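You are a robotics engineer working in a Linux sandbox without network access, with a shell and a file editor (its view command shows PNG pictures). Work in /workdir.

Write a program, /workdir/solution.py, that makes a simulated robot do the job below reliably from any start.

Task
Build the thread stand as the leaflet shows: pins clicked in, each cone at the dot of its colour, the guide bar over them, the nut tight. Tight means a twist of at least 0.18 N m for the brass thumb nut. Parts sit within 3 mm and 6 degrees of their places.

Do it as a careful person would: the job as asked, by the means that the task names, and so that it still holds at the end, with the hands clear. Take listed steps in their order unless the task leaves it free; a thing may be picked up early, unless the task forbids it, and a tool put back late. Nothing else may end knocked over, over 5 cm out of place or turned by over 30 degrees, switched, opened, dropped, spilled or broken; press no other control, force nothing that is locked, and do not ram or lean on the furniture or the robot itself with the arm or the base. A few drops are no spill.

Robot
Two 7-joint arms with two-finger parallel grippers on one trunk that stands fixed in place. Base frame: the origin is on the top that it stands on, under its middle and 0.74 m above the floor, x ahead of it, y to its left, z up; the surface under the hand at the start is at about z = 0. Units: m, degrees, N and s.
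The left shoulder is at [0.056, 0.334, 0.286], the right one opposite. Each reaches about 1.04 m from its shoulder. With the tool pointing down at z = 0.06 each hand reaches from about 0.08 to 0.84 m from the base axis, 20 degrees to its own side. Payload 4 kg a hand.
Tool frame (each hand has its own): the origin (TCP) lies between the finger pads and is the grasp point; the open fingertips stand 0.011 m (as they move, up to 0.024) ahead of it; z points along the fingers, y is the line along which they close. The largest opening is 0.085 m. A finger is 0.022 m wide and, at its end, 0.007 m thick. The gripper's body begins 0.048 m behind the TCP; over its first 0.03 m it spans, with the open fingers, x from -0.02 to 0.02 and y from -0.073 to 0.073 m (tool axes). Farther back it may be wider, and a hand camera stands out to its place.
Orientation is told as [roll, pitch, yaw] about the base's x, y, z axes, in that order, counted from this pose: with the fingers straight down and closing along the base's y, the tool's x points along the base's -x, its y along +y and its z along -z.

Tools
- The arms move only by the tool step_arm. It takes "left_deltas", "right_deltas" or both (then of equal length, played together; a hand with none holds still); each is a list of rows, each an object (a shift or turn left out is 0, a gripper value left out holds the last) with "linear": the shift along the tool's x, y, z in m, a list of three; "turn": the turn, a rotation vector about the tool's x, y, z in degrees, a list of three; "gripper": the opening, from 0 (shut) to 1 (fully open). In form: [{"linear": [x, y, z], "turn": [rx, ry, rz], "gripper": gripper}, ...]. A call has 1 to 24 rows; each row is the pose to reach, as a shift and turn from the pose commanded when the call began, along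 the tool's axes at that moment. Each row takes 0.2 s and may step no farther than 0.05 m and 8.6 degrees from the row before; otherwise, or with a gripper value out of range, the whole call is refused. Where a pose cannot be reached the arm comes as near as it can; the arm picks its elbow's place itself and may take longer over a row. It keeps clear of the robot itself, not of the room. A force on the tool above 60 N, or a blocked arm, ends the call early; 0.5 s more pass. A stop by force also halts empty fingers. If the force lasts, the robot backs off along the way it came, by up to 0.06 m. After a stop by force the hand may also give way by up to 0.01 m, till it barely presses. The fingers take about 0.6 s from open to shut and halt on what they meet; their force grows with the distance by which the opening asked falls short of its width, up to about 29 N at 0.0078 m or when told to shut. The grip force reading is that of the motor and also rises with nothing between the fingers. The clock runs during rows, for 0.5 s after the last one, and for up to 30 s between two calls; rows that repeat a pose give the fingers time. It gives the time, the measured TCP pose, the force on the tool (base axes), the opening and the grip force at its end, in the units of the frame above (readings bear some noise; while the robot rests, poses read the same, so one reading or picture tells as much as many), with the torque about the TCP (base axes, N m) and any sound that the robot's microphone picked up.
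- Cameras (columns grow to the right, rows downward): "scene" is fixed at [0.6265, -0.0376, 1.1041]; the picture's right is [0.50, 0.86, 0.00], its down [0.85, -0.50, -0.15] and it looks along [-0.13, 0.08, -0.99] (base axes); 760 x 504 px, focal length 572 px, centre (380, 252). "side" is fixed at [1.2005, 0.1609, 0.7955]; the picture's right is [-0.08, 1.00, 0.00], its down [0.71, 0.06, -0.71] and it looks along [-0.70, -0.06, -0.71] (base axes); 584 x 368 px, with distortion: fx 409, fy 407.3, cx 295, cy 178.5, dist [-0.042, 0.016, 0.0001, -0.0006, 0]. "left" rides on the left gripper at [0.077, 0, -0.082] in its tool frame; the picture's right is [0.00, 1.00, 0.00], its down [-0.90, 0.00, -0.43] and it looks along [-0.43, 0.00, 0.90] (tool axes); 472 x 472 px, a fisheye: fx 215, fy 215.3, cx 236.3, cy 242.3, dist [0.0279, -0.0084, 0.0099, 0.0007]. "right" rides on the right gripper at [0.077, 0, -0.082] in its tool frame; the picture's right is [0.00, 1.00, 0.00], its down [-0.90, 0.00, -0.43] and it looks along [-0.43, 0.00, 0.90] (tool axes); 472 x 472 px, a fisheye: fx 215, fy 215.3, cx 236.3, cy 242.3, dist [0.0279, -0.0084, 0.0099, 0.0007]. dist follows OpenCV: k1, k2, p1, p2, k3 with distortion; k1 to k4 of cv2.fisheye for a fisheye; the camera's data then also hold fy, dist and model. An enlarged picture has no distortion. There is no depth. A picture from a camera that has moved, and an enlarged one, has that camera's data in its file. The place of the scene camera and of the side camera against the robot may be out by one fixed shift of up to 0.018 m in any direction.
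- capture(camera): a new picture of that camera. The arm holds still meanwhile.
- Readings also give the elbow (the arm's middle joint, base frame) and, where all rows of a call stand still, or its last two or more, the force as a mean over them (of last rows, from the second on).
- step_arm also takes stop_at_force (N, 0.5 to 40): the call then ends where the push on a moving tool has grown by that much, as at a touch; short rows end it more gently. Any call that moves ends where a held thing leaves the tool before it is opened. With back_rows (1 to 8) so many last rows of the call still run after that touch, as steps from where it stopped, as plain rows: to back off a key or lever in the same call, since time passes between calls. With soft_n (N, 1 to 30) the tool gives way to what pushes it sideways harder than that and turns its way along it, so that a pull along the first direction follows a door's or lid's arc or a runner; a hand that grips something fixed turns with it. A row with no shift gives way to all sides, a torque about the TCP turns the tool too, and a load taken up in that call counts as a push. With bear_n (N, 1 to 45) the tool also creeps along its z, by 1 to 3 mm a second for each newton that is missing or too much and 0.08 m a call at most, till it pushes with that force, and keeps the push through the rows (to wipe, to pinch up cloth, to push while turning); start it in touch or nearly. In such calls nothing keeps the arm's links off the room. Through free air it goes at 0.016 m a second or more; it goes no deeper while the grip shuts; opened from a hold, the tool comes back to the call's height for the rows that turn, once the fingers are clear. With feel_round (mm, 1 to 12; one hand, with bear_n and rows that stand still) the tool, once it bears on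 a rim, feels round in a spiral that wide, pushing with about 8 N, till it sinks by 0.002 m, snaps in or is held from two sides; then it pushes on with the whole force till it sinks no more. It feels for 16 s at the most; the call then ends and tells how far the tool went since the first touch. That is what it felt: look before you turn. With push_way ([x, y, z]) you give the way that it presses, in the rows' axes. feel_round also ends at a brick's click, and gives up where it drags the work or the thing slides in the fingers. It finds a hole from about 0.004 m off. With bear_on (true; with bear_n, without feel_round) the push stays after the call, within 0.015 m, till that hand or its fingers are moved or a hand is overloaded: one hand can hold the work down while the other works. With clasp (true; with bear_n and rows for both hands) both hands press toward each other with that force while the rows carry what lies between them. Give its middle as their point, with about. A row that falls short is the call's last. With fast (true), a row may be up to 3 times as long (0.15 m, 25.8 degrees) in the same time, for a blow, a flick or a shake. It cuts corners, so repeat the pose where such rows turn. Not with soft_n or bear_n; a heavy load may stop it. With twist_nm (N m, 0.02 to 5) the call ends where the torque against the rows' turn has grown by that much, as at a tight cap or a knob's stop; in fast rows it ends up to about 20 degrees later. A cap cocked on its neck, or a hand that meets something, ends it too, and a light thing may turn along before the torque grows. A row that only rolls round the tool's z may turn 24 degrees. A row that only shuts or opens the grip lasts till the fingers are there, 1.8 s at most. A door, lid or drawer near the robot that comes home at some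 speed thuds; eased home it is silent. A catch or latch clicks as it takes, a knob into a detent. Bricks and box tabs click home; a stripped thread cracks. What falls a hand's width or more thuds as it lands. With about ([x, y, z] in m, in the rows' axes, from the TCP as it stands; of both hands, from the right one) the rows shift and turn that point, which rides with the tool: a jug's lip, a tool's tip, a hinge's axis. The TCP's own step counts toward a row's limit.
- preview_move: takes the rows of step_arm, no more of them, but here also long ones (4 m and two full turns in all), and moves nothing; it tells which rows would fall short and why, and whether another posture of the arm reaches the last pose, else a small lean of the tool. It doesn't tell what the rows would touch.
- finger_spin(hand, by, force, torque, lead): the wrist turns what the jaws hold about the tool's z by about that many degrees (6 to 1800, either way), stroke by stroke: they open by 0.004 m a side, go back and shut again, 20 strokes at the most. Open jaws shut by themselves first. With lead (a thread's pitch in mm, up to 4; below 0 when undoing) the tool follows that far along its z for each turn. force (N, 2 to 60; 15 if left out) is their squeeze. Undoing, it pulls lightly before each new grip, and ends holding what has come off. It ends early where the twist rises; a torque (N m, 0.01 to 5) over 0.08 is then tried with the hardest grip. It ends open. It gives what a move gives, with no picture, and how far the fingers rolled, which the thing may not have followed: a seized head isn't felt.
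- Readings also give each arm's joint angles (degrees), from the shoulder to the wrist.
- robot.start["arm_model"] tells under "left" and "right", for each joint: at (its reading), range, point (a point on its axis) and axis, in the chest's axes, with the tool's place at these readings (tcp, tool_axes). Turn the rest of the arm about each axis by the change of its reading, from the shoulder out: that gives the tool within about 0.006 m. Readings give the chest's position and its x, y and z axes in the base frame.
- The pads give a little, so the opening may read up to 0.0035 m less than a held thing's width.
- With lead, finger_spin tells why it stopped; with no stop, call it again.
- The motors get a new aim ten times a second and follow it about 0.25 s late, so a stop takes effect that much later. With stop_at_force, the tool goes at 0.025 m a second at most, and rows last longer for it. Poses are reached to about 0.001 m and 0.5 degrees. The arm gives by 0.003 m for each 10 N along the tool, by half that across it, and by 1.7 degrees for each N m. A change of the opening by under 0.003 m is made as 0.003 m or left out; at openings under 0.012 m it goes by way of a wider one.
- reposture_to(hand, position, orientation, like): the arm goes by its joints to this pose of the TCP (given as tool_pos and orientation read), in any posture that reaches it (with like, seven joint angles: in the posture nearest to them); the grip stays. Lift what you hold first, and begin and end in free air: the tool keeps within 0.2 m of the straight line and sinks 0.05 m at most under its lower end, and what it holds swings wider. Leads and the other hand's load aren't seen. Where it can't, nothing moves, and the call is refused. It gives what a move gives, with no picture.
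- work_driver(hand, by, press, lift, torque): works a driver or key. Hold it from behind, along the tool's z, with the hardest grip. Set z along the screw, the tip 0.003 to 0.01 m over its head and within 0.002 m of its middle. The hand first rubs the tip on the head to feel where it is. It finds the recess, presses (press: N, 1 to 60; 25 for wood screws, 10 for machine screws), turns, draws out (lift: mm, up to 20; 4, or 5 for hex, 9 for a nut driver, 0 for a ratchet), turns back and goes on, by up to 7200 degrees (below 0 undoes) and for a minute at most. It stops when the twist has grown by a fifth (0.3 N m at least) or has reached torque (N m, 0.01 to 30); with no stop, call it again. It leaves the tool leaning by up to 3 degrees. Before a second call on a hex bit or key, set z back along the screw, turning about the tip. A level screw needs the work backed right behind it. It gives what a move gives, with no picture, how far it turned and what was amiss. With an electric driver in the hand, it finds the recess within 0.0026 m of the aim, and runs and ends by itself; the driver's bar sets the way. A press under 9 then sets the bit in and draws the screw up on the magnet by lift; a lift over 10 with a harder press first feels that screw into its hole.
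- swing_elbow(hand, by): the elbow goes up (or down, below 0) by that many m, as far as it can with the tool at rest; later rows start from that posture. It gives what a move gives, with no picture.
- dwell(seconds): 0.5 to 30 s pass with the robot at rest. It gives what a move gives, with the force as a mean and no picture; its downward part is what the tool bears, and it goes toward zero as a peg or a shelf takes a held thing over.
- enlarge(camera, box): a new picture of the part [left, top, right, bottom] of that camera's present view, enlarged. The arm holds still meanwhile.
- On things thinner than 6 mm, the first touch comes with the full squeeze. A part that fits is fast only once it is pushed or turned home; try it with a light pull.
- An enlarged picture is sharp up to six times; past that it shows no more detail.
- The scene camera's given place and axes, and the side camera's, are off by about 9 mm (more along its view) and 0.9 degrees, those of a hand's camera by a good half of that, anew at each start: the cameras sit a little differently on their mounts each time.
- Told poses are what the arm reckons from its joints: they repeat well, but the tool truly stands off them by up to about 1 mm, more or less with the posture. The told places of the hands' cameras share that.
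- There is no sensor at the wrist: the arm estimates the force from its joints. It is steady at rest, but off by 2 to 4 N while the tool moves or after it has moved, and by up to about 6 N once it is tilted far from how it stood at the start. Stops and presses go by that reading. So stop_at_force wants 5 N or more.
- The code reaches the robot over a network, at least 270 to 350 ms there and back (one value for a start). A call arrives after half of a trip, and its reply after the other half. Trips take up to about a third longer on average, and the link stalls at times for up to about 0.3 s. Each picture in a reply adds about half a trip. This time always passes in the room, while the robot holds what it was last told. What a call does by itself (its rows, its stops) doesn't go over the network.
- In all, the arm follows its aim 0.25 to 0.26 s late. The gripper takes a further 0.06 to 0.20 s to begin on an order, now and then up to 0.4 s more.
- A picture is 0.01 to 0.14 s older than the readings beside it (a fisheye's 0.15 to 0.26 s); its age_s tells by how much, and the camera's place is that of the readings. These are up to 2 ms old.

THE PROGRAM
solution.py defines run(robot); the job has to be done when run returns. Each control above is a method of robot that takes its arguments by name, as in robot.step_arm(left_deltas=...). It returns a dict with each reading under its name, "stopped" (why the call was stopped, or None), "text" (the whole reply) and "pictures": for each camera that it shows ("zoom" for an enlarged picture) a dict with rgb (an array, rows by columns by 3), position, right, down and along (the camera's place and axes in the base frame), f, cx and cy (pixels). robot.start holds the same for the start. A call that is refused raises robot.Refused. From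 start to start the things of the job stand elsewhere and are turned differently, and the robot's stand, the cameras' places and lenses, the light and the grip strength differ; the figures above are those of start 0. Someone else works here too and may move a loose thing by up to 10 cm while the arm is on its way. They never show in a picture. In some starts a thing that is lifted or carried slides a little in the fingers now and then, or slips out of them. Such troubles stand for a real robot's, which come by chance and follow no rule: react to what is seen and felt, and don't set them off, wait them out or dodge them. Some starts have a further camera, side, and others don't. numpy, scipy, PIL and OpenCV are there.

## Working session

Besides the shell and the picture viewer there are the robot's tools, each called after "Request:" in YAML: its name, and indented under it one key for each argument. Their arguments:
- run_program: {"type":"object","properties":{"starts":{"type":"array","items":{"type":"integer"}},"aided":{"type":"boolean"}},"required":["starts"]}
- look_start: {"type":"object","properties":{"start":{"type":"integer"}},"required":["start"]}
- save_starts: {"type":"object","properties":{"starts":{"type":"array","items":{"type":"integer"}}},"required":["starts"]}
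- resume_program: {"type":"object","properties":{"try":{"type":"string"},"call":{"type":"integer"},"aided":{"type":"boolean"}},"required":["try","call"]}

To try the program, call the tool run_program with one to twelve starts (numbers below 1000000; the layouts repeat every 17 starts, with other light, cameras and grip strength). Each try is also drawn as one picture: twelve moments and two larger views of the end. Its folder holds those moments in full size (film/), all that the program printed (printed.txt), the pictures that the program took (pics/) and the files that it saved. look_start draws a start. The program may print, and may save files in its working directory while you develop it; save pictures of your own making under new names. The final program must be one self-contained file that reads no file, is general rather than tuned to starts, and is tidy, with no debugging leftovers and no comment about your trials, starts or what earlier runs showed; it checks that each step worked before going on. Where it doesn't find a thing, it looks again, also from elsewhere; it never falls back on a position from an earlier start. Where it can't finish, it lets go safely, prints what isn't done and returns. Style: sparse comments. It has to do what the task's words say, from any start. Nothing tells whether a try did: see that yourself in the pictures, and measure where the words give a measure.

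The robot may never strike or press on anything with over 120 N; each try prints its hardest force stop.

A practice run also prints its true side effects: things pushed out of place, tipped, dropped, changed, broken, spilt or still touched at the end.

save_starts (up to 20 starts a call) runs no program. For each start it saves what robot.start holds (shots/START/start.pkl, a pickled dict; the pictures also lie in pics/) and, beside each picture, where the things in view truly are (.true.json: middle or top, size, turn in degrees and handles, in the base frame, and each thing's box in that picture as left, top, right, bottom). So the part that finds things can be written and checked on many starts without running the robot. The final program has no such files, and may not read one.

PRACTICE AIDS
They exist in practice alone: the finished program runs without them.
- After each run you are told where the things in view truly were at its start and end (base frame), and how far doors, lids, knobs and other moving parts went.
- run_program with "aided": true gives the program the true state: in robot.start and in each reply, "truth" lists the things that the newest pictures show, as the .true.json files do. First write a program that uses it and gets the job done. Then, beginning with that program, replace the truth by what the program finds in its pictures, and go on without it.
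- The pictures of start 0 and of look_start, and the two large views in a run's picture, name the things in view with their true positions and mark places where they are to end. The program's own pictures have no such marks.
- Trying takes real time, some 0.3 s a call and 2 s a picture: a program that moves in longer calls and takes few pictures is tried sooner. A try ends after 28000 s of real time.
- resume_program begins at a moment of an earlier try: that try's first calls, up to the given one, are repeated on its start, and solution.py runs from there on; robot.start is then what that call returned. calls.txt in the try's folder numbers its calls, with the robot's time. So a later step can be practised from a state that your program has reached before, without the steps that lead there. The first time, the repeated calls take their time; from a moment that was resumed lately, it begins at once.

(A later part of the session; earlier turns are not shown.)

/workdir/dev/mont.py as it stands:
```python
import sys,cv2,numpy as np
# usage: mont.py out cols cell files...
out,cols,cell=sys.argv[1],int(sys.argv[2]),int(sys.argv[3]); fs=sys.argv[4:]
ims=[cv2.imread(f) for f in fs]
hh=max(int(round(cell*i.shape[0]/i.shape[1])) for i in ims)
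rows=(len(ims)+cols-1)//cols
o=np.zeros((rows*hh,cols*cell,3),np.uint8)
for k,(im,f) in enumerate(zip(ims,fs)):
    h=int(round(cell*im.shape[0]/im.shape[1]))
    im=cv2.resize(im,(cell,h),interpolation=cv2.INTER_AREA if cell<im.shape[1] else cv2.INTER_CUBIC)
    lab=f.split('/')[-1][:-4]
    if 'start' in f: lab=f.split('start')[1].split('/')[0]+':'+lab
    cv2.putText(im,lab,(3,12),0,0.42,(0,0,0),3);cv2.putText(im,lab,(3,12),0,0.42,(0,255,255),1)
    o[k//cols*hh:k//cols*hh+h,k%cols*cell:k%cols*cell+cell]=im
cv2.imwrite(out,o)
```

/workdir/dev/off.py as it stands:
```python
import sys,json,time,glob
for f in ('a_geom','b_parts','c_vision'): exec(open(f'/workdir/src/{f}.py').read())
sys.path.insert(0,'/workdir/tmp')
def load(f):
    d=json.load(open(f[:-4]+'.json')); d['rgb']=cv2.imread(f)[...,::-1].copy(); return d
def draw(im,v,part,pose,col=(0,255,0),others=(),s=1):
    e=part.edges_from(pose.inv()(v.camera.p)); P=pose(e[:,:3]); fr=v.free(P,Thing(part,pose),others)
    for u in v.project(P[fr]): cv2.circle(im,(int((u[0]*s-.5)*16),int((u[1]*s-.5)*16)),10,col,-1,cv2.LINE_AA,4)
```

```bash
cd /workdir && cat dev/debug.py dev/x7.py dev/st.py dev/sm.sh dev/lg.sh dev/sub.py dev/res.sh; ls runs | tail -20
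```

```text
# ---- development only ----
import json, time, traceback, sys, functools
np.set_printoptions(precision=2, suppress=True, linewidth=200)
LOG = open('log.txt', 'w', buffering=1)
CALLS = [0]; CELL = [None]; DEPTH = [0]
def note(*what):
    print(CALLS[0], f"{CELL[0].reply['time_s']:.0f}s" if CELL[0] else '', *[round(float(w), 3) if isinstance(w, float) else w for w in what], file=LOG)
_call = Cell.call
TRUTH = {}
def call(self, name, **k):
    CALLS[0] += 1; CELL[0] = self
    r = _call(self, name, **k)
    if 'left_tool_pos' in r:
        h = k.get('hand') or ('left' if 'left_deltas' in k else 'right')
        ex = [l.replace('the force on the tool changed by as much as was asked', 'FORCE')[:130].split('; the commanded')[0] for l in r['text'].split('\n') if not l.startswith(('time_s', 'left_', 'right_', 'chest', 'truth')) and 'joints allow' not in l]
        print('  c', CALLS[0], name[:9], h[0], len(k.get(h + '_deltas', [])), {a: b for a, b in k.items() if 'deltas' not in a and a not in ('hand', 'like', 'position', 'orientation', 'push_way')} or '',
              r[h + '_tool_pos'], r[h + '_orientation'], 'F', r[h + '_contact_force'], 'Tz', r[h + '_ft_torque'][2], 'o', r[h + '_opening'], round(r[h + '_finger_force']),
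              'q', *[round(q) for q in r[h + '_joint angles']], ex or '', file=LOG)
    return r
Cell.call = call
def show(view, things, name, others=()):
    im = np.ascontiguousarray(view.picture['rgb'][..., ::-1]).copy()
    for part, pose in things:
        e = part.edges_from(pose.inv()(view.camera.p)); P = pose(e[:, :3]); fr = view.free(P, Thing(part, pose), others)
        for u in view.project(P[fr]): cv2.circle(im, (int((u[0] - .5) * 16), int((u[1] - .5) * 16)), 9, (0, 255, 0), -1, cv2.LINE_AA, 4)
    cv2.imwrite(f'v{CALLS[0]:03d}_{name}.jpg', im)
def _vision(name):
    f = getattr(View, name)
    def g(self, part, first, *a, **k):
        DEPTH[0] += 1
        try: r = f(self, part, first, *a, **k)
        finally: DEPTH[0] -= 1
        if not DEPTH[0]:
            who = sys._getframe(1).f_code.co_name
            if who in ('<genexpr>', 'support'): who = 'gen'
            fits = r if isinstance(r, list) else [r]
            was = first[0] if isinstance(first, list) else first
            for x in fits[:1 if who != 'spot' else 4]:
                d = (x.pose.p - was.p) / MM if isinstance(was, Pose) else x.pose.p / MM if who == 'spot' else (x.pose.p - np.array(was)) / MM
                note('   ', who, name, part.name, d, turn_of(x.pose.R @ was.R.T) if isinstance(was, Pose) else round(x.pose.yaw, 1), 'sup', round(x.support, 2), 'seen', round(x.seen, 2))
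            if not fits: note('   ', who, name, part.name, 'nothing')
            if who != 'gen': show(self, [(part, x.pose) for x in fits[:1]], who + '_' + name[:3] + '_' + part.name[:4])
        return r
    setattr(View, name, g)
for _n in ('fit', 'best_of'): _vision(_n)
_match = Cell.match
def match(self, view, part, guess, *a, **k):
    DEPTH[0] += 1
    try: r = _match(self, view, part, guess, *a, **k)
    finally: DEPTH[0] -= 1
    who = sys._getframe(1).f_code.co_name
    for x in r[:1 if who != 'spot' else 4]:
        note('   ', who, part.name, x.pose.p / MM if who == 'spot' else (x.pose.p - guess.p) / MM, 'tilt', round(x.pose.tilt), 'dz', round((x.seen_at.p[2] - x.pose.p[2]) / MM, 1), 'sup', round(float(x.support), 2), 'seen', round(float(x.seen), 2), x.colour or '')
    if not r: note('   ', who, part.name, 'lying' if guess.lying else '', 'nothing')
    if who != 'spot' or (view.tool and r): show(view, [(part, x.pose) for x in r[:1 if who != 'spot' else 4]], who + '_' + part.name[:4] + 'L' * guess.lying)
    return r
Cell.match = match
def _step(cls, name):
    f = getattr(cls, name)
    def g(self, *a, **k):
        what = [str(x) if isinstance(x, Step) else str(x) if isinstance(x, Thing) else x.hand if isinstance(x, Arm) else '' for x in a]
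        if name in ('mount', 'seek', 'click', 'recover', 'calibrate', 'put_down', 'leave'): note('==' if name == 'mount' else '->', name, *what)
        try: r = f(self, *a, **k)
        except Trouble as t:
            if not getattr(t, 'told', 0): note('!! TROUBLE in', name, t); t.told = 1
            raise
        if name == 'plan': note('  plan', r[0].hand, np.round(split(a[0].thing.pose * r[1])), 'hold', np.round(split(r[1])), r[1].p / MM, a[0].thing.pose.p / MM)
        if name == 'gauge' and r > 0.003: note('  SLID', r / MM)
        if name == 'twist': note('  twist', r)
        if name == 'seen_in_seat' and a[0].thing.part is BAR:
            true = self.cell.base.pose * Pose(SOCKET + UP * (SHOULDER - WAYS[MAST].entry))
            note('  errors', (true.inv()(a[0].thing.pose(BAR.middle / 2)) - BAR.middle / 2) / MM, wrap(a[0].thing.pose.yaw - true.yaw))
        if name == 'seen_in_seat' and a[0].thing.part is NUT: note('  nut height', (a[0].thing.pose.p[2] - a[0].seat.p[2]) / MM)
        if name == 'seen_in_seat' and not r: note('  UNSEEN')
        if name == 'enter': note('  entered', (a[0].thing.pose.p - a[0].seat.p) / MM, round(a[0].thing.pose.tilt, 1), 'F', self.arm.reading('contact_force'))
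        if name == 'calibrate': note('  calibrated', a[0].correction[:3] / MM, np.degrees(a[0].correction[3:]), self.base.pose.p / MM, self.base.pose.yaw, set(self.dot_votes))
        if name in ('survey', 'seek'):
            for t in (self.things if name == 'survey' else a[:1]): note('  at', t, t.pose.p / MM, round(t.pose.yaw), 'tilt', round(t.pose.tilt))
        return r
    setattr(cls, name, g)
for _n in ('mount', 'plan', 'fetch', 'bring', 'enter', 'click', 'tighten', 'inspect', 'withdraw', 'recover', 'build', 'put_down', 'leave', 'gauge', 'twist', 'seen_in_seat', 'seat_part'):
    if hasattr(Job, _n): _step(Job, _n)
for _n in ('survey', 'seek', 'calibrate'): _step(Cell, _n)

import pickle, types, io, os
_m = types.ModuleType(__name__); _m.__dict__.update(globals()); 
PARTS = {k: v for k, v in globals().items() if isinstance(v, Part)}
CLASSES = {k: v for k, v in globals().items() if isinstance(v, type) and v.__module__ == __name__}
class _P(pickle.Pickler):
    def persistent_id(self, o):
        if isinstance(o, Part): return ('part', next(k for k, v in PARTS.items() if v is o))
        if isinstance(o, type) and o.__module__ == __name__: return ('class', o.__name__)
        if o is CELL[0].robot: return ('robot', 0)
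        if isinstance(o, Way) and o in WAYS.values(): return ('way', next(k for k, v in PARTS.items() if WAYS.get(v) is o))
def save_state(job):
    with open(f'state{CALLS[0]:04d}.pkl', 'wb') as f: _P(f).dump(job)
def load_state(path, robot):
    class U(pickle.Unpickler):
        def persistent_load(self, p): return robot if p[0] == 'robot' else PARTS[p[1]] if p[0] == 'part' else WAYS[PARTS[p[1]]] if p[0] == 'way' else CLASSES[p[1]]
    job = U(open(path, 'rb')).load(); CELL[0] = job.cell; CALLS[0] = int(path[-8:-4]); return job
def _saving(name):
    f = getattr(Job, name)
    def g(self, *a, **k):
        try: save_state(self)
        except Exception as e: note('state not saved', repr(e))
        return f(self, *a, **k)
    setattr(Job, name, g)
_saving('mount'); _saving('recover')
_play = Arm.play
PATHS = open('paths.jsonl', 'w', buffering=1)
def play(self, poses, opening=None, **k):
    print(json.dumps([CALLS[0] + 1, self.hand, max(self.opening, opening or 0), self.reading('elbow').tolist(), [[*p.p.round(4), *turn_of(p.R).round(2)] for p in poses]]), file=PATHS)
    return _play(self, poses, opening, **k)
Arm.play = play
import random
DROPS = {PIN: 1, HOLDER: 1, CONE: 1, MAST: 1, BAR: 1, NUT: 1}
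ARMED = [False]
_bring = Job.bring
def bring(self, step):
    random.seed(CALLS[0] + int(self.cell.base.pose.p[0] * 1e5))
    ARMED[0] = DROPS[step.thing.part] > 0 and not getattr(step, 'dropped', 0)
    if ARMED[0]: DROPS[step.thing.part] -= 1; step.dropped = 1
    try: return _bring(self, step)
    finally: ARMED[0] = False
Job.bring = bring
_play7 = Arm.play
def play(self, poses, opening=None, **k):
    if ARMED[0] and self.held and len(poses) > 6:
        ARMED[0] = False
        n = random.randint(4, max(4, min(14, len(poses) - 3)))
        _play7(self, poses[:n - 3])
        thing, self.held = self.held, None
        _play7(self, poses[n - 3:n], self.width + 0.012)
        thing.put(thing.pose, lost=True); note('FORCED DROP', thing, thing.middle / MM)
        raise Trouble(f"the {thing} slipped out of the fingers")
    return _play7(self, poses, opening, **k)
Arm.play = play
# offline: exec this, then job = state('026_start6', 42)
import os, sys, pickle
_cwd = os.getcwd(); os.makedirs('/workdir/tmp/wd', exist_ok=True); os.chdir('/workdir/tmp/wd')
import glob
for _f in sorted(glob.glob('/workdir/src/[a-z]_*.py')) + ['/workdir/dev/debug.py']: exec(open(_f).read())
os.chdir(_cwd)
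class _R:
    class Refused(Exception): pass
def state(run, call): return load_state(f'/workdir/runs/{run}/state{call:04d}.pkl', _R())
def plot(cell, extra=(), name='/workdir/tmp/plot.png'):
    im = np.full((900, 1000, 3), 255, np.uint8); P = lambda p: (int((0.6 - p[1]) * 900), int((0.95 - p[0]) * 900))
    g = np.array([[x, y, 0] for x in np.arange(0, 0.95, 0.005) for y in np.arange(-0.5, 0.6, 0.005)])
    for p in g[cell.beyond(g) < 0]: cv2.circle(im, P(p), 2, (225, 235, 225), -1)
    for t in cell.things:
        for p in t.points: cv2.circle(im, P(p), 1, (0, 0, 255) if t.pose.lying else (0, 0, 0), -1)
    for p in extra: cv2.circle(im, P(p), 2, (255, 0, 0), -1)
    cv2.imwrite(name, im)
import re
def load(f):
    d=json.load(open(f[:-4]+'.json')); d['rgb']=cv2.imread(f)[...,::-1].copy(); return d
_d=open('/workdir/dev/data.py').read(); exec(_d[_d.index('def run_views'):])
def states(run): return sorted(int(f[-8:-4]) for f in glob.glob(f'/workdir/runs/{run}/state*.pkl'))
def spied(part_name):
    pass
#!/bin/bash
# summary of a batch: sm.sh 023
cd /workdir; for d in $(ls -d runs/$1_* | sort -t t -k3 -n); do echo "## $d $(grep -c '== mount' $d/log.txt) mounts; $(tail -1 $d/log.txt | cut -c1-10); $(grep errors $d/log.txt | tail -1 | cut -d' ' -f5-)"; grep -h '!!\|-> seek\|-> click\|-> put\|calibrate right\|SLID\|UNSEEN\|heard: [^s]\|left the\|state not' $d/log.txt | sed -E 's/ q( -?[0-9]+){7}//; s/  +/ /g' | cut -c1-${2:-220}; done
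#!/bin/bash
# usage: lg.sh run from to   (compact call log)
awk -v a=$2 -v b=$3 '{n=($1=="c")?$2:$1} n+0>=a && n+0<=b' /workdir/runs/$1/log.txt | sed -E 's/ q( -?[0-9]+){7}//; s/step_arm/s/; s/stop_at_force/saf/; s/, /,/g; s/  +/ /g' | cut -c1-${4:-200}
def sub(f, a, b):
    f={'A':'src/a_geom.py','B':'src/b_parts.py','C':'src/c_vision.py','D':'src/d_arm.py','E':'src/e_cell.py','J':'src/f_job.py'}.get(f,f)
    s=open(f).read(); assert s.count(a)==1, (f, a, s.count(a)); open(f,'w').write(s.replace(a,b))
#!/bin/bash
# usage: res.sh run call [extra dev files]
cd /workdir; r=$1; c=$2; shift 2; dev/mk.sh debug "$@"
cat >> solution.py <<EOT

_Job = Job
def Job(robot):
    job = load_state('/workdir/runs/$r/state$(printf %04d $c).pkl', robot)
    if 'patch' in globals(): patch(job)
    return job
EOT
025_start11
025_start13
025_start15
025_start19
025_start20
026_start1
026_start20
026_start4
026_start6
026_start9
027_start20
027_start4
027_start6
027_start9
028_start1
028_start12
028_start20
028_start3
028_start6
028_start8
```

```bash
cd /workdir && dev/lg.sh 028_start3 290 330 220; ls runs/028_start3 | grep -E 'v(29|30)'; ls runs/028_start3 | grep -v '^v\|^state'
```

```text
 c 290 s l 2 {'saf': 9} [0.36,0.0637,0.1803] [0.0,-0.2,-107.9] F [-0.7,-0.1,-0.7] Tz 0.17 o 0.046 27 ['stops so far: 2']
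 c 291 s l 6 {'saf': 9} [0.3598,0.0648,0.1716] [0.0,-0.2,-107.9] F [-0.7,0.6,-0.1] Tz 0.22 o 0.046 28 ['stops so far: 2']
 c 292 s l 17 {'saf': 10} [0.3604,0.0649,0.1051] [0.0,-0.2,-107.9] F [-1.2,0.6,-0.1] Tz 0.22 o 0.046 27 ['stops so far: 2']
292 608s entered [ 0.27 0.52 -1.04] 0.0 F [-1.2 0.6 -0.1]
293 608s fit_base fit base [-0.29 -0.77 0.14] [ 0. 0. -0.07] sup 0.98 seen 0.44
 c 294 s l 2 [0.3604,0.0649,0.1054] [0.1,-0.2,-107.9] F [-0.9,0.8,0.7] Tz 0.23 o 0.0684 0 ['stops so far: 2']
 c 295 s l 5 [0.3604,0.0645,0.1852] [0.1,-0.2,-108.0] F [-0.8,1.1,-0.5] Tz -0.05 o 0.0684 0 ['stops so far: 2']
296 612s seen_in_seat best_of cone [ 0.26 0.1 -1.39] [-0.22 0.18 -0. ] sup 0.91 seen 0.92
296 612s == mount mast
296 612s plan left [61. 0. 0.] hold [0. 0. 0.] [ 0. 0. 208.] [319.52 -62.52 4. ]
 c 297 s l 24 [0.329,-0.0345,0.305] [0.1,-0.4,102.6] F [-0.7,0.6,-0.4] Tz 0.09 o 0.0364 0 ['stops so far: 2']
 c 298 s l 8 [0.3195,-0.0631,0.2921] [0.0,-0.1,61.0] F [0.7,0.5,0.7] Tz 0.25 o 0.0364 0 ['stops so far: 2']
299 621s refind pin block [ 5.86 -10.45 0. ] tilt 0 dz 0.0 sup 0.92 seen 0.73 
300 621s sight best_of mast [-1.76 -1.34 -0. ] [-0.1 -0.16 -0.12] sup 0.11 seen 0.55
300 621s !! TROUBLE in fetch the mast is not in the block
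300 621s -> recover mast
 c 301 s l 2 [0.3195,-0.0631,0.2923] [0.0,0.0,61.0] F [0.8,0.5,0.6] Tz 0.24 o 0.0364 0 ['stops so far: 2']
 c 302 s l 5 [0.3194,-0.0632,0.3727] [0.0,0.0,61.0] F [-0.4,0.7,0.4] Tz 0.07 o 0.0364 0 ['stops so far: 2']
302 626s -> seek mast 
 c 303 s l 12 [0.3215,-0.0639,0.3846] [0.0,22.0,123.4] F [-0.3,0.5,-0.5] Tz 0.05 o 0.0853 0 ['stops so far: 2']
304 629s finds best_of mast [0. 0. 0.] [0. 0. 0.] sup 0.0 seen 0.0
304 629s finds best_of mast [1.04 1.72 2. ] [-0.02 -0.01 -0. ] sup 0.32 seen 1.0
304 629s spot mast [403.54 21.83 20. ] tilt 0 dz 0.1 sup 1.0 seen 0.29 
304 629s spot mast lying nothing
 c 305 s l 24 [0.2202,-0.0214,0.3638] [-0.1,0.0,-26.3] F [0.2,1.5,-0.5] Tz 0.04 o 0.0853 0 ['stops so far: 2']
 c 306 swing_elb l 0 {'by': 0.3} [0.2195,-0.0208,0.3636] [-0.1,0.0,-26.3] F [0.0,1.6,-0.1] Tz 0.0 o 0.0853 0 ['left hand out of reach,approached as far as the arm can: row 1','stops so far: 2']
 c 307 s l 1 [0.2196,-0.0208,0.3636] [-0.1,0.0,-26.3] F [0.0,1.5,-0.1] Tz 0.01 o 0.0853 0 ['stops so far: 2']
308 643s finds best_of mast [0. 0. 0.] [0. 0. 0.] sup 0.0 seen 0.0
308 643s finds best_of mast [-1.13 1.97 -1.99] [-0.04 0.02 0. ] sup 0.32 seen 0.79
308 643s spot mast [314.23 -81.31 26. ] tilt 0 dz 0.1 sup 0.64 seen 0.79 
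308 643s spot mast lying nothing
 c 309 s l 5 [0.2204,-0.0212,0.4202] [-0.1,0.0,-26.3] F [-0.1,0.5,-0.1] Tz -0.13 o 0.0853 0 ['stops so far: 2']
 c 310 reposture l 0 [0.289,0.6584,0.4398] [0.2,-0.2,-125.3] F [0.5,0.5,0.3] Tz -0.01 o 0.0853 0 ['stops so far: 2']
311 657s spot mast [340.85 -90.49 26. ] tilt 0 dz -0.1 sup 0.88 seen 0.89 
312 657s spot mast [340.78 -90.4 26. ] tilt 0 dz -0.1 sup 0.92 seen 0.89 
312 657s spot mast [ 380.17 -227.34 0. ] tilt 0 dz -0.0 sup 0.78 seen 0.82 
313 657s spot mast [540.77 466.96 0. ] tilt 0 dz -0.0 sup 0.78 seen 0.64 
313 657s spot mast [536.3 462.44 0. ] tilt 0 dz 0.0 sup 0.69 seen 0.57 
314 657s spot mast [340.85 -90.4 26. ] tilt 0 dz -0.1 sup 0.96 seen 0.89 
314 657s spot mast [250.63 415.13 0. ] tilt 0 dz -0.1 sup 0.65 seen 0.82 
315 657s spot mast [ 380.28 -227.42 0. ] tilt 0 dz -0.1 sup 0.91 seen 0.82 
315 657s spot mast [340.75 -90.35 26. ] tilt 0 dz 0.0 sup 0.8 seen 0.89 
316 657s spot mast [456.78 581.44 0. ] tilt 0 dz -0.1 sup 0.91 seen 0.79 
316 657s spot mast [479.06 550.28 0. ] tilt 0 dz 0.1 sup 0.83 seen 0.82 
316 657s spot mast [335.01 292.36 0. ] tilt 0 dz 0.0 sup 0.65 seen 0.82 
316 657s spot mast [430.23 521.78 0. ] tilt 0 dz 0.0 sup 0.64 seen 0.79 
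317 657s spot mast nothing
 c 318 s l 21 [0.4496,0.1626,0.3822] [0.1,21.7,105.6] F [-1.5,-0.4,-0.4] Tz 0.23 o 0.0853 0 ['stops so far: 2']
 c 319 s l 1 [0.4471,0.1623,0.3847] [-0.4,22.0,105.0] F [-1.1,-0.4,-0.8] Tz 0.04 o 0.0853 0 ['stops so far: 2']
320 679s finds best_of mast [ 2.66 1.45 -0.01] [-0.1 0.09 -0. ] sup 0.36 seen 1.0
320 679s finds best_of mast [0. 0. 0.] [0. 0. 0.] sup 0.0 seen 0.0
320 679s spot mast [321.26 233.8 0. ] tilt 0 dz 0.1 sup 0.77 seen 0.79 
320 679s spot mast [346.35 248.83 0. ] tilt 0 dz 0.0 sup 0.7 seen 0.82 
320 679s spot mast [330.12 222.92 0. ] tilt 0 dz -0.0 sup 0.68 seen 0.79 
320 679s spot mast [325.83 228.19 0. ] tilt 0 dz 0.1 sup 0.68 seen 0.79 
320 679s spot mast lying nothing
 c 321 s l 9 [0.2452,0.2617,0.3853] [0.0,22.1,106.9] F [-0.3,0.3,-0.9] Tz 0.01 o 0.0853 0 ['stops so far: 2']
322 687s finds best_of mast [0. 0. 0.] [0. 0. 0.] sup 0.0 seen 0.0
322 687s finds best_of mast [0. 0. 0.] [0. 0. 0.] sup 0.0 seen 0.0
322 687s spot mast [130.91 311.92 0. ] tilt 0 dz 0.4 sup 0.64 seen 0.79 
322 687s spot mast lying nothing
 c 323 s l 9 [0.4402,0.4084,0.3845] [0.0,21.8,140.4] F [-1.2,0.8,-0.4] Tz 0.07 o 0.0853 0 ['stops so far: 2']
324 694s finds best_of mast [0. 0. 0.] [0. 0. 0.] sup 0.0 seen 0.0
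324 694s finds best_of mast [0. 0. 0.] [0. 0. 0.] sup 0.0 seen 0.0
324 694s spot mast [392.06 544.73 0. ] tilt 0 dz 0.1 sup 0.88 seen 0.57 
324 694s spot mast [461.79 235.3 20. ] tilt 0 dz -19.6 sup 0.86 seen 0.79 
324 694s spot mast [444.92 452.74 0. ] tilt 0 dz -0.1 sup 0.64 seen 0.89 
324 694s spot mast [458.12 236.52 20. ] tilt 0 dz -19.9 sup 0.64 seen 0.79 
324 694s spot mast lying nothing
 c 325 s l 11 [0.687,0.4968,0.3845] [-0.1,21.8,-165.3] F [-1.7,1.2,0.2] Tz -0.01 o 0.0853 0 ['stops so far: 2']
326 702s finds best_of mast [0. 0. 0.] [0. 0. 0.] sup 0.0 seen 0.0
326 702s finds best_of mast [0. 0. 0.] [0. 0. 0.] sup 0.0 seen 0.0
326 702s spot mast nothing
326 702s spot mast lying nothing
 c 327 s l 13 [0.6931,0.2611,0.3849] [-0.1,22.1,123.0] F [0.3,0.9,-0.6] Tz 0.0 o 0.0853 0 ['stops so far: 2']
328 710s finds best_of mast [0. 0. 0.] [0. 0. 0.] sup 0.0 seen 0.0
328 710s finds best_of mast [0. 0. 0.] [0. 0. 0.] sup 0.0 seen 0.0
328 710s spot mast nothing
328 710s spot mast lying nothing
 c 329 s l 11 [0.5493,-0.0371,0.3851] [0.1,22.0,92.3] F [0.1,1.2,-1.5] Tz 0.07 o 0.0853 0 ['stops so far: 2']
330 718s finds best_of mast [0. 0. 0.] [0. 0. 0.] sup 0.0 seen 0.0
330 718s finds best_of mast [0. 0. 0.] [0. 0. 0.] sup 0.0 seen 0.0
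330 718s spot mast [440.33 69.75 20. ] tilt 0 dz 0.2 sup 0.82 seen 0.61 
330 718s spot mast [442.42 65.86 20. ] tilt 0 dz 0.1 sup 0.75 seen 0.71 
330 718s spot mast lying nothing
v293_fit_base_fit_base.jpg
v296_seen_in_seat_bes_cone.jpg
v299_refind_pin .jpg
v300_sight_bes_mast.jpg
v304_finds_bes_mast.jpg
v304_spot_mast.jpg
v308_finds_bes_mast.jpg
v308_spot_mast.jpg
calls.txt
film
film.png
log.txt
paths.jsonl
pics
printed.txt
solution.py
```

```bash
cd /workdir && python3 dev/mont.py tmp/m.png 2 472 "runs/028_start3/v299_refind_pin .jpg" runs/028_start3/v300_sight_bes_mast.jpg runs/028_start3/v304_finds_bes_mast.jpg runs/028_start3/v308_finds_bes_mast.jpg; grep -n 'block\|mast' runs/028_start3/log.txt | head -30 | cut -c1-200; cat runs/028_start3/printed.txt
```

```text
11:4 21s     spot pin block [ 280.76 -124.39    0.  ] tilt 0 dz -0.0 sup 0.83 seen 0.69 
15:5 21s     spot pin block [ 278.63 -128.51    0.  ] tilt 0 dz -4.4 sup 0.88 seen 0.88 
19:5 21s     gen best_of mast [-0.93 -0.51 -0.01] [0.37 0.1  0.  ] sup 0.79 seen 0.69
23:5 21s     gen best_of mast [-2.57  2.28 -0.01] [-0.47 -0.14  0.  ] sup 0.3 seen 0.67
38:6 21s   at pin block [ 278.63 -128.51    0.  ] 61 tilt 0
42:6 21s   at mast [313.55 -65.54   4.  ] 61 tilt 0
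80:30 88s     refind pin block [ 0.88 -1.2   0.  ] tilt 0 dz -0.6 sup 0.95 seen 0.61 
102:45 116s     refind pin block [-0.49 -0.23  0.  ] tilt 0 dz -0.0 sup 0.96 seen 0.7 
130:69 159s     refind pin block [0.07 0.35 0.  ] tilt 0 dz -0.6 sup 0.97 seen 0.6 
157:92 200s     refind pin block [-0.29  0.25  0.  ] tilt 0 dz -0.3 sup 0.9 seen 0.81 
215:  c 136 step_arm l 13  [0.6282, 0.2138, 0.1801] [1.1, 68.6, -125.0] F [-0.8, 2.3, -2.9] Tz -0.32 o 0.0335 28 q 79 94 99 91 -40 52 -59 ['the left forearm leant on something, up to 20 N', 'stops so 
223:  c 139 step_arm l 13  [0.6013, 0.1842, 0.2106] [1.4, 70.0, -121.7] F [-0.3, 2.8, -0.1] Tz -0.33 o 0.0335 28 q 82 94 103 87 -36 61 -62 ['the left forearm leant on something, up to 17 N', 'stops so
418:296 612s == mount mast
422:299 621s     refind pin block [  5.86 -10.45   0.  ] tilt 0 dz 0.0 sup 0.92 seen 0.73 
423:300 621s     sight best_of mast [-1.76 -1.34 -0.  ] [-0.1  -0.16 -0.12] sup 0.11 seen 0.55
424:300 621s !! TROUBLE in fetch the mast is not in the block
425:300 621s -> recover mast
428:302 626s -> seek mast 
430:304 629s     finds best_of mast [0. 0. 0.] [0. 0. 0.] sup 0.0 seen 0.0
431:304 629s     finds best_of mast [1.04 1.72 2.  ] [-0.02 -0.01 -0.  ] sup 0.32 seen 1.0
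432:304 629s     spot mast [403.54  21.83  20.  ] tilt 0 dz 0.1 sup 1.0 seen 0.29 
433:304 629s     spot mast lying nothing
437:308 643s     finds best_of mast [0. 0. 0.] [0. 0. 0.] sup 0.0 seen 0.0
438:308 643s     finds best_of mast [-1.13  1.97 -1.99] [-0.04  0.02  0.  ] sup 0.32 seen 0.79
439:308 643s     spot mast [314.23 -81.31  26.  ] tilt 0 dz 0.1 sup 0.64 seen 0.79 
440:308 643s     spot mast lying nothing
443:311 657s     spot mast [340.85 -90.49  26.  ] tilt 0 dz -0.1 sup 0.88 seen 0.89 
444:312 657s     spot mast [340.78 -90.4   26.  ] tilt 0 dz -0.1 sup 0.92 seen 0.89 
445:312 657s     spot mast [ 380.17 -227.34    0.  ] tilt 0 dz -0.0 sup 0.78 seen 0.82 
446:313 657s     spot mast [540.77 466.96   0.  ] tilt 0 dz -0.0 sup 0.78 seen 0.64 
Trouble with the pin: the pin slipped out of the fingers.
Trouble with the cone holder: the cone holder slipped out of the fingers.
Trouble with the cone holder: the left arm was stopped on its way.
Trouble with the cone holder: the seat of the cone holder is out of reach.
Trouble with the cone holder: the left arm was stopped on its way.
Trouble with the cone holder: the seat of the cone holder is out of reach.
Trouble with the red cone: the red cone slipped out of the fingers.
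Trouble with the mast: the mast is not in the block.
Trouble with the mast: the mast is nowhere to be seen.
Trouble with the mast: the mast is nowhere to be seen.
Trouble with the mast: the mast is nowhere to be seen.
Trouble with the mast: the mast is nowhere to be seen.
Trouble with the mast: the mast is nowhere to be seen.
Trouble with the mast: the mast is nowhere to be seen.
Trouble with the mast: the mast is nowhere to be seen.
Not finished: the mast could not be fitted.
Not done: mast, guide bar, nut
```

View /workdir/tmp/m.png

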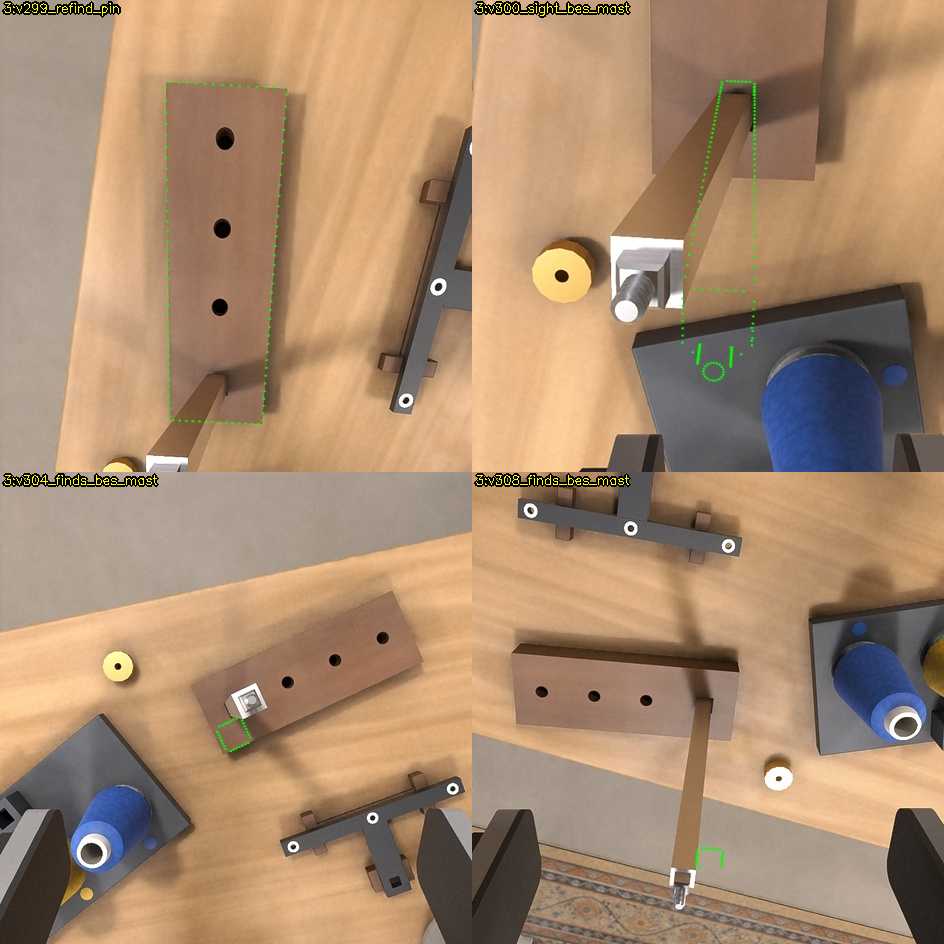

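```bash
cd /workdir && grep -n 'not in the block' -B8 -A14 runs/028_start8/log.txt | sed -E 's/ q( -?[0-9]+){7}//; s/  +/ /g' | cut -c1-170; grep -h 'sight best_of' runs/02[5-8]_*/log.txt | awk '{print $(NF-2)}' | sort | uniq -c | tr '\n' ';'
```

```text
135- c 71 step_arm l 5 [0.2887, 0.1376, 0.1708] [-0.2, 0.3, 54.5] F [0.8, -0.4, -1.6] Tz -0.01 o 0.0315 0 
136- c 72 step_arm l 1 [0.2891, 0.137, 0.1742] [-0.1, 0.3, 54.4] F [0.7, 0.4, -1.7] Tz -0.02 o 0.0315 0 
137-73 158s seen_in_seat best_of pin [ 0.08 0.07 -0.03] [-0.27 0.23 0. ] sup 0.99 seen 0.73
138-73 158s == mount pin
139-73 158s plan left [53. 0. 0.] hold [0. 0. 0.] [ 0. 0. 68.] [ 311.5 -164.96 6. ]
140- c 74 step_arm l 16 [0.3107, -0.1654, 0.1542] [0.0, 0.0, 53.5] F [1.0, 0.1, -1.3] Tz 0.03 o 0.0315 0 
141-75 163s refind pin block [ 0.33 -0.14 0. ] tilt 0 dz -0.0 sup 0.95 seen 0.61 
142-76 163s sight best_of pin [-0.79 -0.3 0.03] [ 0.25 0.36 -0. ] sup 0.22 seen 0.69
143:76 163s !! TROUBLE in fetch the pin is not in the block
144-76 163s -> recover pin
145- c 77 step_arm l 2 [0.3107, -0.1652, 0.1544] [0.0, 0.0, 53.5] F [1.0, 0.1, -1.3] Tz 0.04 o 0.0315 0 
146- c 78 step_arm l 5 [0.3096, -0.1655, 0.2343] [0.0, 0.0, 53.5] F [0.4, 0.3, -0.8] Tz 0.0 o 0.0315 0 
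147-78 167s -> seek pin 
148- c 79 step_arm l 7 [0.3158, -0.153, 0.3855] [-0.2, 22.2, 66.8] F [-0.1, -0.3, -1.1] Tz 0.03 o 0.0849 0 
149-80 170s finds best_of pin [0. 0. 0.] [0. 0. 0.] sup 0.0 seen 0.0
150-80 170s finds best_of pin [-1.23 -1.67 -3. ] [ 0.02 -0.01 0. ] sup 0.3 seen 1.0
151-80 170s spot pin [ 336.69 -130.56 26. ] tilt 0 dz -0.2 sup 1.0 seen 1.0 
152-80 170s spot pin [ 284.03 -186.11 26. ] tilt 0 dz 0.1 sup 1.0 seen 1.0 
153-80 170s at pin [ 284.03 -186.11 26. ] 0 tilt 0
154-80 170s plan left [0. 0. 0.] hold [0. 0. 0.] [ 0. 0. 68.] [ 284.03 -186.11 26. ]
155- c 81 step_arm l 13 [0.2836, -0.1855, 0.1737] [0.0, 0.1, -0.1] F [0.3, 0.0, -1.3] Tz 0.07 o 0.0324 0 
156-82 175s refind pin [ 0.28 -0.54 0. ] tilt 0 dz -0.3 sup 1.0 seen 1.0 
157- c 83 step_arm l 1 [0.2837, -0.1868, 0.1587] [0.0, 0.1, 0.0] F [1.0, 0.0, -0.5] Tz 0.04 o 0.0324 0 
      1 0.05;      1 0.11;      1 0.22;      1 0.81;      1 0.84;      2 0.86;      1 0.89;      1 0.9;      1 0.92;      6 0.93;     12 0.95;     11 0.96;     10 0.97;      5 0.99;      1 1.0;
```

```bash
cd /workdir && grep -H 'sight best_of' runs/02[5-8]_*/log.txt | grep 'sup 0.05' | cut -c1-150; python3 dev/mont.py tmp/m.png 2 472 "runs/028_start8/v075_refind_pin .jpg" runs/028_start8/v076_sight_bes_pin.jpg runs/028_start8/v080_finds_bes_pin.jpg runs/028_start8/v080_spot_pin.jpg; dev/lg.sh 028_start8 28 75 150 | grep -v '^ c'
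```

```text
runs/027_start20/log.txt:286 572s     sight best_of mast [-1.87 -0.74  0.02] [-0.11  0.07 -0.04] sup 0.05 seen 0.67
31 88s refind pin block [-2.25 2.53 0. ] tilt 0 dz -0.1 sup 0.92 seen 0.66 
32 88s sight best_of pin [ 0.12 0.36 -0.07] [ 0.11 -0.02 0. ] sup 0.99 seen 0.69
35 94s fetch fit pin [ 0.45 -0.02 0.02] [ 0.03 -0.02 -0. ] sup 0.9 seen 0.69
39 101s FORCED DROP pin [ 283.5 -152.02 170.75]
39 101s !! TROUBLE in bring the pin slipped out of the fingers
39 101s -> recover pin
41 105s -> seek pin 
45 112s finds best_of pin [0. 0. 0.] [0. 0. 0.] sup 0.0 seen 0.0
45 112s finds best_of pin [-2.88 -0.34 -2.07] [-0.02 -0.02 0. ] sup 0.4 seen 1.0
45 112s spot pin [ 327.12 -122.4 26. ] tilt 0 dz -0.0 sup 1.0 seen 1.0 
45 112s spot pin [ 300.87 -157.69 26. ] tilt 0 dz -0.1 sup 0.95 seen 1.0 
45 112s spot pin [ 284.48 -186.22 26. ] tilt 0 dz -0.1 sup 0.85 seen 1.0 
45 112s spot pin [ 345.91 -355.02 0. ] tilt 0 dz 0.1 sup 0.75 seen 1.0 
45 112s at pin [ 284.48 -186.22 26. ] 0 tilt 0
45 112s plan left [40. 0. 0.] hold [40. 0. 0.] [ 0. 0. 68.] [ 284.48 -186.22 26. ]
47 117s refind pin [16.34 12.37 -0. ] tilt 0 dz 0.1 sup 0.9 seen 1.0 
47 117s plan left [40. 0. 0.] hold [40. 0. 0.] [ 0. 0. 68.] [ 300.82 -173.85 26. ]
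49 120s refind pin [2.16 1.63 0. ] tilt 0 dz 0.1 sup 0.95 seen 1.0 
52 125s fetch fit pin [ 0.13 -0.27 -0.01] [-0.01 -0.03 -0. ] sup 0.31 seen 0.91
56 134s gauge fit pin [ 0.28 -0.46 -0.04] [-0.3 -0.37 -0. ] sup 0.24 seen 0.78
56 134s gauge best_of pin [ 3.98 5.96 -10.1 ] [ 2.56 -1.57 -0. ] sup 0.52 seen 0.75
56 134s gauge best_of pin [ 4.53 6.87 -11.99] [ 2.14 -1.27 -0. ] sup 0.55 seen 0.74
56 134s SLID 12.601
57 134s fit_base fit base [0.4 0.31 0.09] [-0. 0. 0.03] sup 0.95 seen 0.96
65 145s gauge fit pin [ 0.05 -0.26 -0.05] [-0.23 -0. -0. ] sup 0.47 seen 0.76
65 145s gauge best_of pin [ 1.73 2.87 -8.84] [-2.11 1.79 -0.01] sup 0.8 seen 0.77
65 145s SLID 11.922
69 153s entered [-0.17 -0.11 1.06] 0.2 F [-0.7 -0.6 8.7]
73 158s seen_in_seat best_of pin [ 0.08 0.07 -0.03] [-0.27 0.23 0. ] sup 0.99 seen 0.73
73 158s == mount pin
73 158s plan left [53. 0. 0.] hold [0. 0. 0.] [ 0. 0. 68.] [ 311.5 -164.96 6. ]
75 163s refind pin block [ 0.33 -0.14 0. ] tilt 0 dz -0.0 sup 0.95 seen 0.61 
```

View /workdir/tmp/m.png

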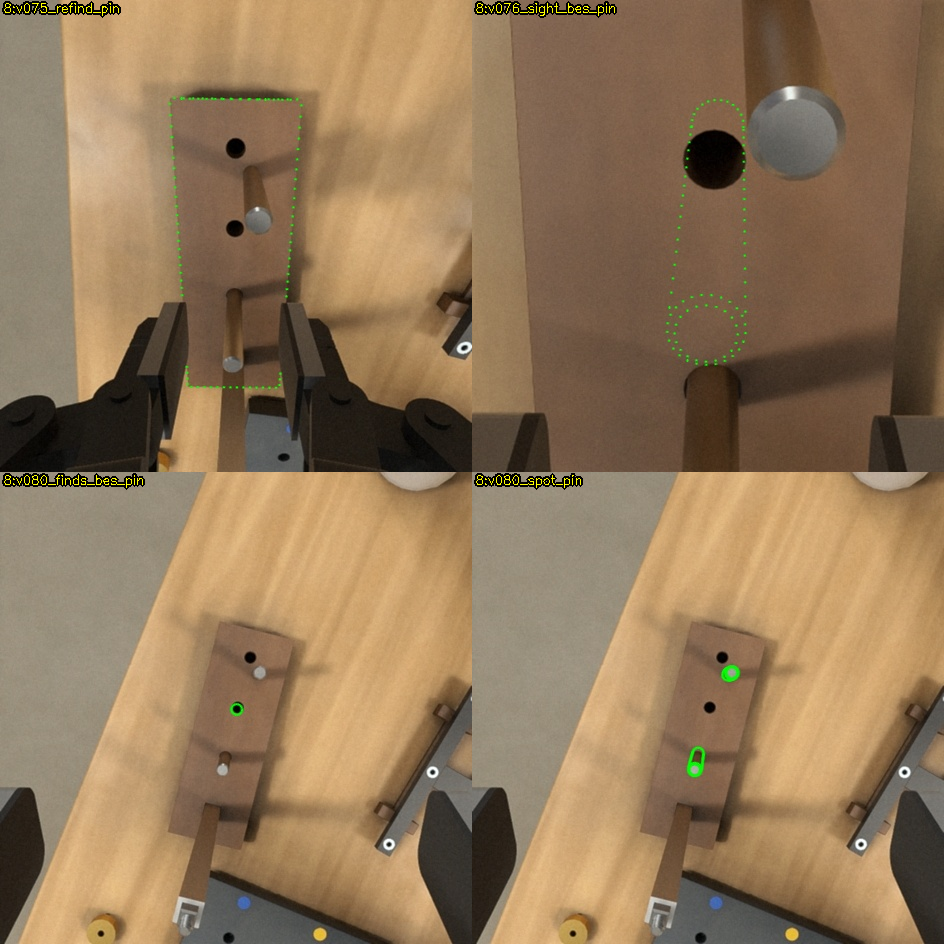

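```bash
cd /workdir && cat dev/data.py | sed -n '/def run_views/,$p'; dev/lg.sh 027_start20 280 296 170; ls runs/028_start3/pics | sed -n '1,5p'; cat tmp/t2.py | head -30
```

```text
def run_views(run):
    """call number -> (picture file, correction)"""
    log=open(f'/workdir/runs/{run}/log.txt').read()
    cal=[(int(m[1]),np.r_[np.array(m[2].split(),float)*MM,np.radians(np.array(m[3].split(),float))]) for m in re.finditer(r'(\d+) \d+s +calibrated \[(.*?)\] \[(.*?)\]',log)]
    nums=[int(re.findall(r'\d+',l)[0]) for l in open(f'/workdir/runs/{run}/calls.txt') if 'enlarge' in l]
    pics=sorted(glob.glob(f'/workdir/runs/{run}/pics/*_zoom.png'))
    moves=[(int(m[1]),m[2],Pose(eval(m[3]),Rotation.from_euler('xyz',eval(m[4]),degrees=True).as_matrix()@TOOL_DOWN),float(m[5])) for m in re.finditer(r'  c (\d+) \S+ (.) .*?(\[[-\d., e]+\]) (\[[-\d., e]+\]) F .*? o (\S+)',log)]
    out={}
    for n,p in zip(nums,pics):
        if json.load(open(p[:-4]+'.json'))['position'][2]>0.9: out[n]=(p,np.zeros(6),'scene',None,0); continue
        _,h,tool,o=[m for m in moves if m[0]<n][-1]
        out[n]=(p,cal[min(len(cal)-1,h=='r')][1],h,tool,o)
    return log,out
def truth(start):
    return json.load(open(f'/workdir/shots/{start}/pics/000_scene.true.json'))['things']
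def mkview(entry):
    p,corr,c,tool,o=entry; balls=()
    if tool:
        balls=hand_balls(min(o,0.085)); balls=balls[balls[:,2]>-0.08]; balls[:,:3]=tool(balls[:,:3])
    v=View(load(p),corr,balls); v.tool=tool
    return v
 c 280 s l 2 [0.3187,-0.0633,0.3164] [0.1,0.0,61.2] F [1.9,-0.9,1.2] Tz -0.26 o 0.036 0 
 c 281 s l 5 [0.3184,-0.0628,0.3972] [0.1,0.0,61.2] F [0.6,0.4,0.4] Tz 0.04 o 0.036 0 
281 566s -> seek mast 
 c 282 s l 12 [0.3115,-0.0525,0.385] [0.3,22.0,123.2] F [0.8,0.2,1.4] Tz 0.0 o 0.0853 0 
283 569s finds best_of mast [0. 0. 0.] [0. 0. 0.] sup 0.0 seen 0.0
283 569s finds best_of mast [0.01 0.02 3. ] [-0.01 0.01 0.01] sup 0.96 seen 1.0
283 569s at mast [319.57 -63.49 4. ] 61 tilt 0
283 569s plan left [-209. 0. 0.] hold [90. 0. 0.] [ 0. 0. 208.] [319.57 -63.49 4. ]
 c 284 s l 8 [0.32,-0.0638,0.292] [-0.2,-0.2,151.2] F [1.7,-0.1,1.1] Tz -0.29 o 0.0357 0 
285 572s refind pin block [10.94 20.44 0. ] tilt 0 dz -0.8 sup 0.67 seen 0.81 
286 572s sight best_of mast [-1.87 -0.74 0.02] [-0.11 0.07 -0.04] sup 0.05 seen 0.67
286 572s -> seek mast
 c 287 s l 14 [0.3331,-0.0296,0.3846] [0.0,21.9,76.0] F [2.7,-0.7,1.4] Tz -0.15 o 0.0849 0 
288 578s spot mast nothing
288 578s spot mast lying nothing
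 c 289 s l 17 [0.318,-0.0423,0.3842] [0.2,22.0,176.1] F [-0.6,1.1,0.4] Tz -0.07 o 0.0849 0 
290 587s spot mast [322.56 -60.65 26. ] tilt 0 dz -0.4 sup 0.68 seen 1.0 
290 587s spot mast lying nothing
 c 291 s l 7 [0.3178,-0.0426,0.4203] [0.1,0.2,176.0] F [1.1,-0.5,-0.7] Tz -0.13 o 0.0849 0 
 c 292 reposture l 0 [0.289,0.6576,0.4402] [0.1,-0.1,-125.1] F [0.6,0.3,0.6] Tz -0.14 o 0.0849 0 
293 600s spot mast [332.29 -61.48 26. ] tilt 0 dz -0.1 sup 1.0 seen 0.68 
293 600s spot mast [355.2 300.12 0. ] tilt 0 dz -0.0 sup 0.73 seen 0.79 
294 600s spot mast [332.38 -61.68 26. ] tilt 0 dz 0.1 sup 0.96 seen 0.82 
294 600s spot mast [461.64 191.65 20. ] tilt 0 dz 0.0 sup 0.67 seen 0.64 
295 600s spot mast [524.3 102. 0. ] tilt 0 dz 0.0 sup 0.64 seen 0.89 
296 600s spot mast [332.32 -61.72 26. ] tilt 0 dz 0.0 sup 0.96 seen 0.82 
296 600s spot mast [383.05 296.67 0. ] tilt 0 dz -0.0 sup 0.68 seen 0.79 
000_left.json
000_left.png
000_right.json
000_right.png
000_scene.json
exec(open('/workdir/dev/st.py').read())
os.chdir('/workdir/tmp/wd')
for run,c0 in (('026_start4',38),('026_start9',39),('026_start1',74),('026_start20',38),('026_start6',38)):
    job=state(run,c0); step=job.steps[0]; thing=step.thing; cell=job.cell; cell.clearing=(np.zeros(2),-9)
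    log,V=run_views(run); print('##',run, thing.middle/MM)
    cs=sorted({int(m[1]) for m in re.finditer(r'(\d+) \d+s +spot pin',log) if int(m[1])>c0})
    cs=[c for c in sorted(V) if c>c0 and (c in cs)]
    for c in cs[:16]:
        v=mkview(V[c]); d=v.camera.R[:,2]; centre=v.camera.p-d*(v.camera.p[2]-0.03)/d[2]
        if not v.tool: v=View(v.picture,np.r_[(cell.scene.told.inv()*cell.scene.camera).p,0,0,0])
        t=time.process_time(); CALLS[0]=c
        F=list(cell.finds(v,centre,0.25 if v.tool else 0.36,thing,step.nests))
        print(c,V[c][2][0],[(np.round(f.middle/MM).tolist(),round(f.pose.tilt),f.parent.part.name if f.parent else '') for f in F],f'{time.process_time()-t:.1f}s')
```

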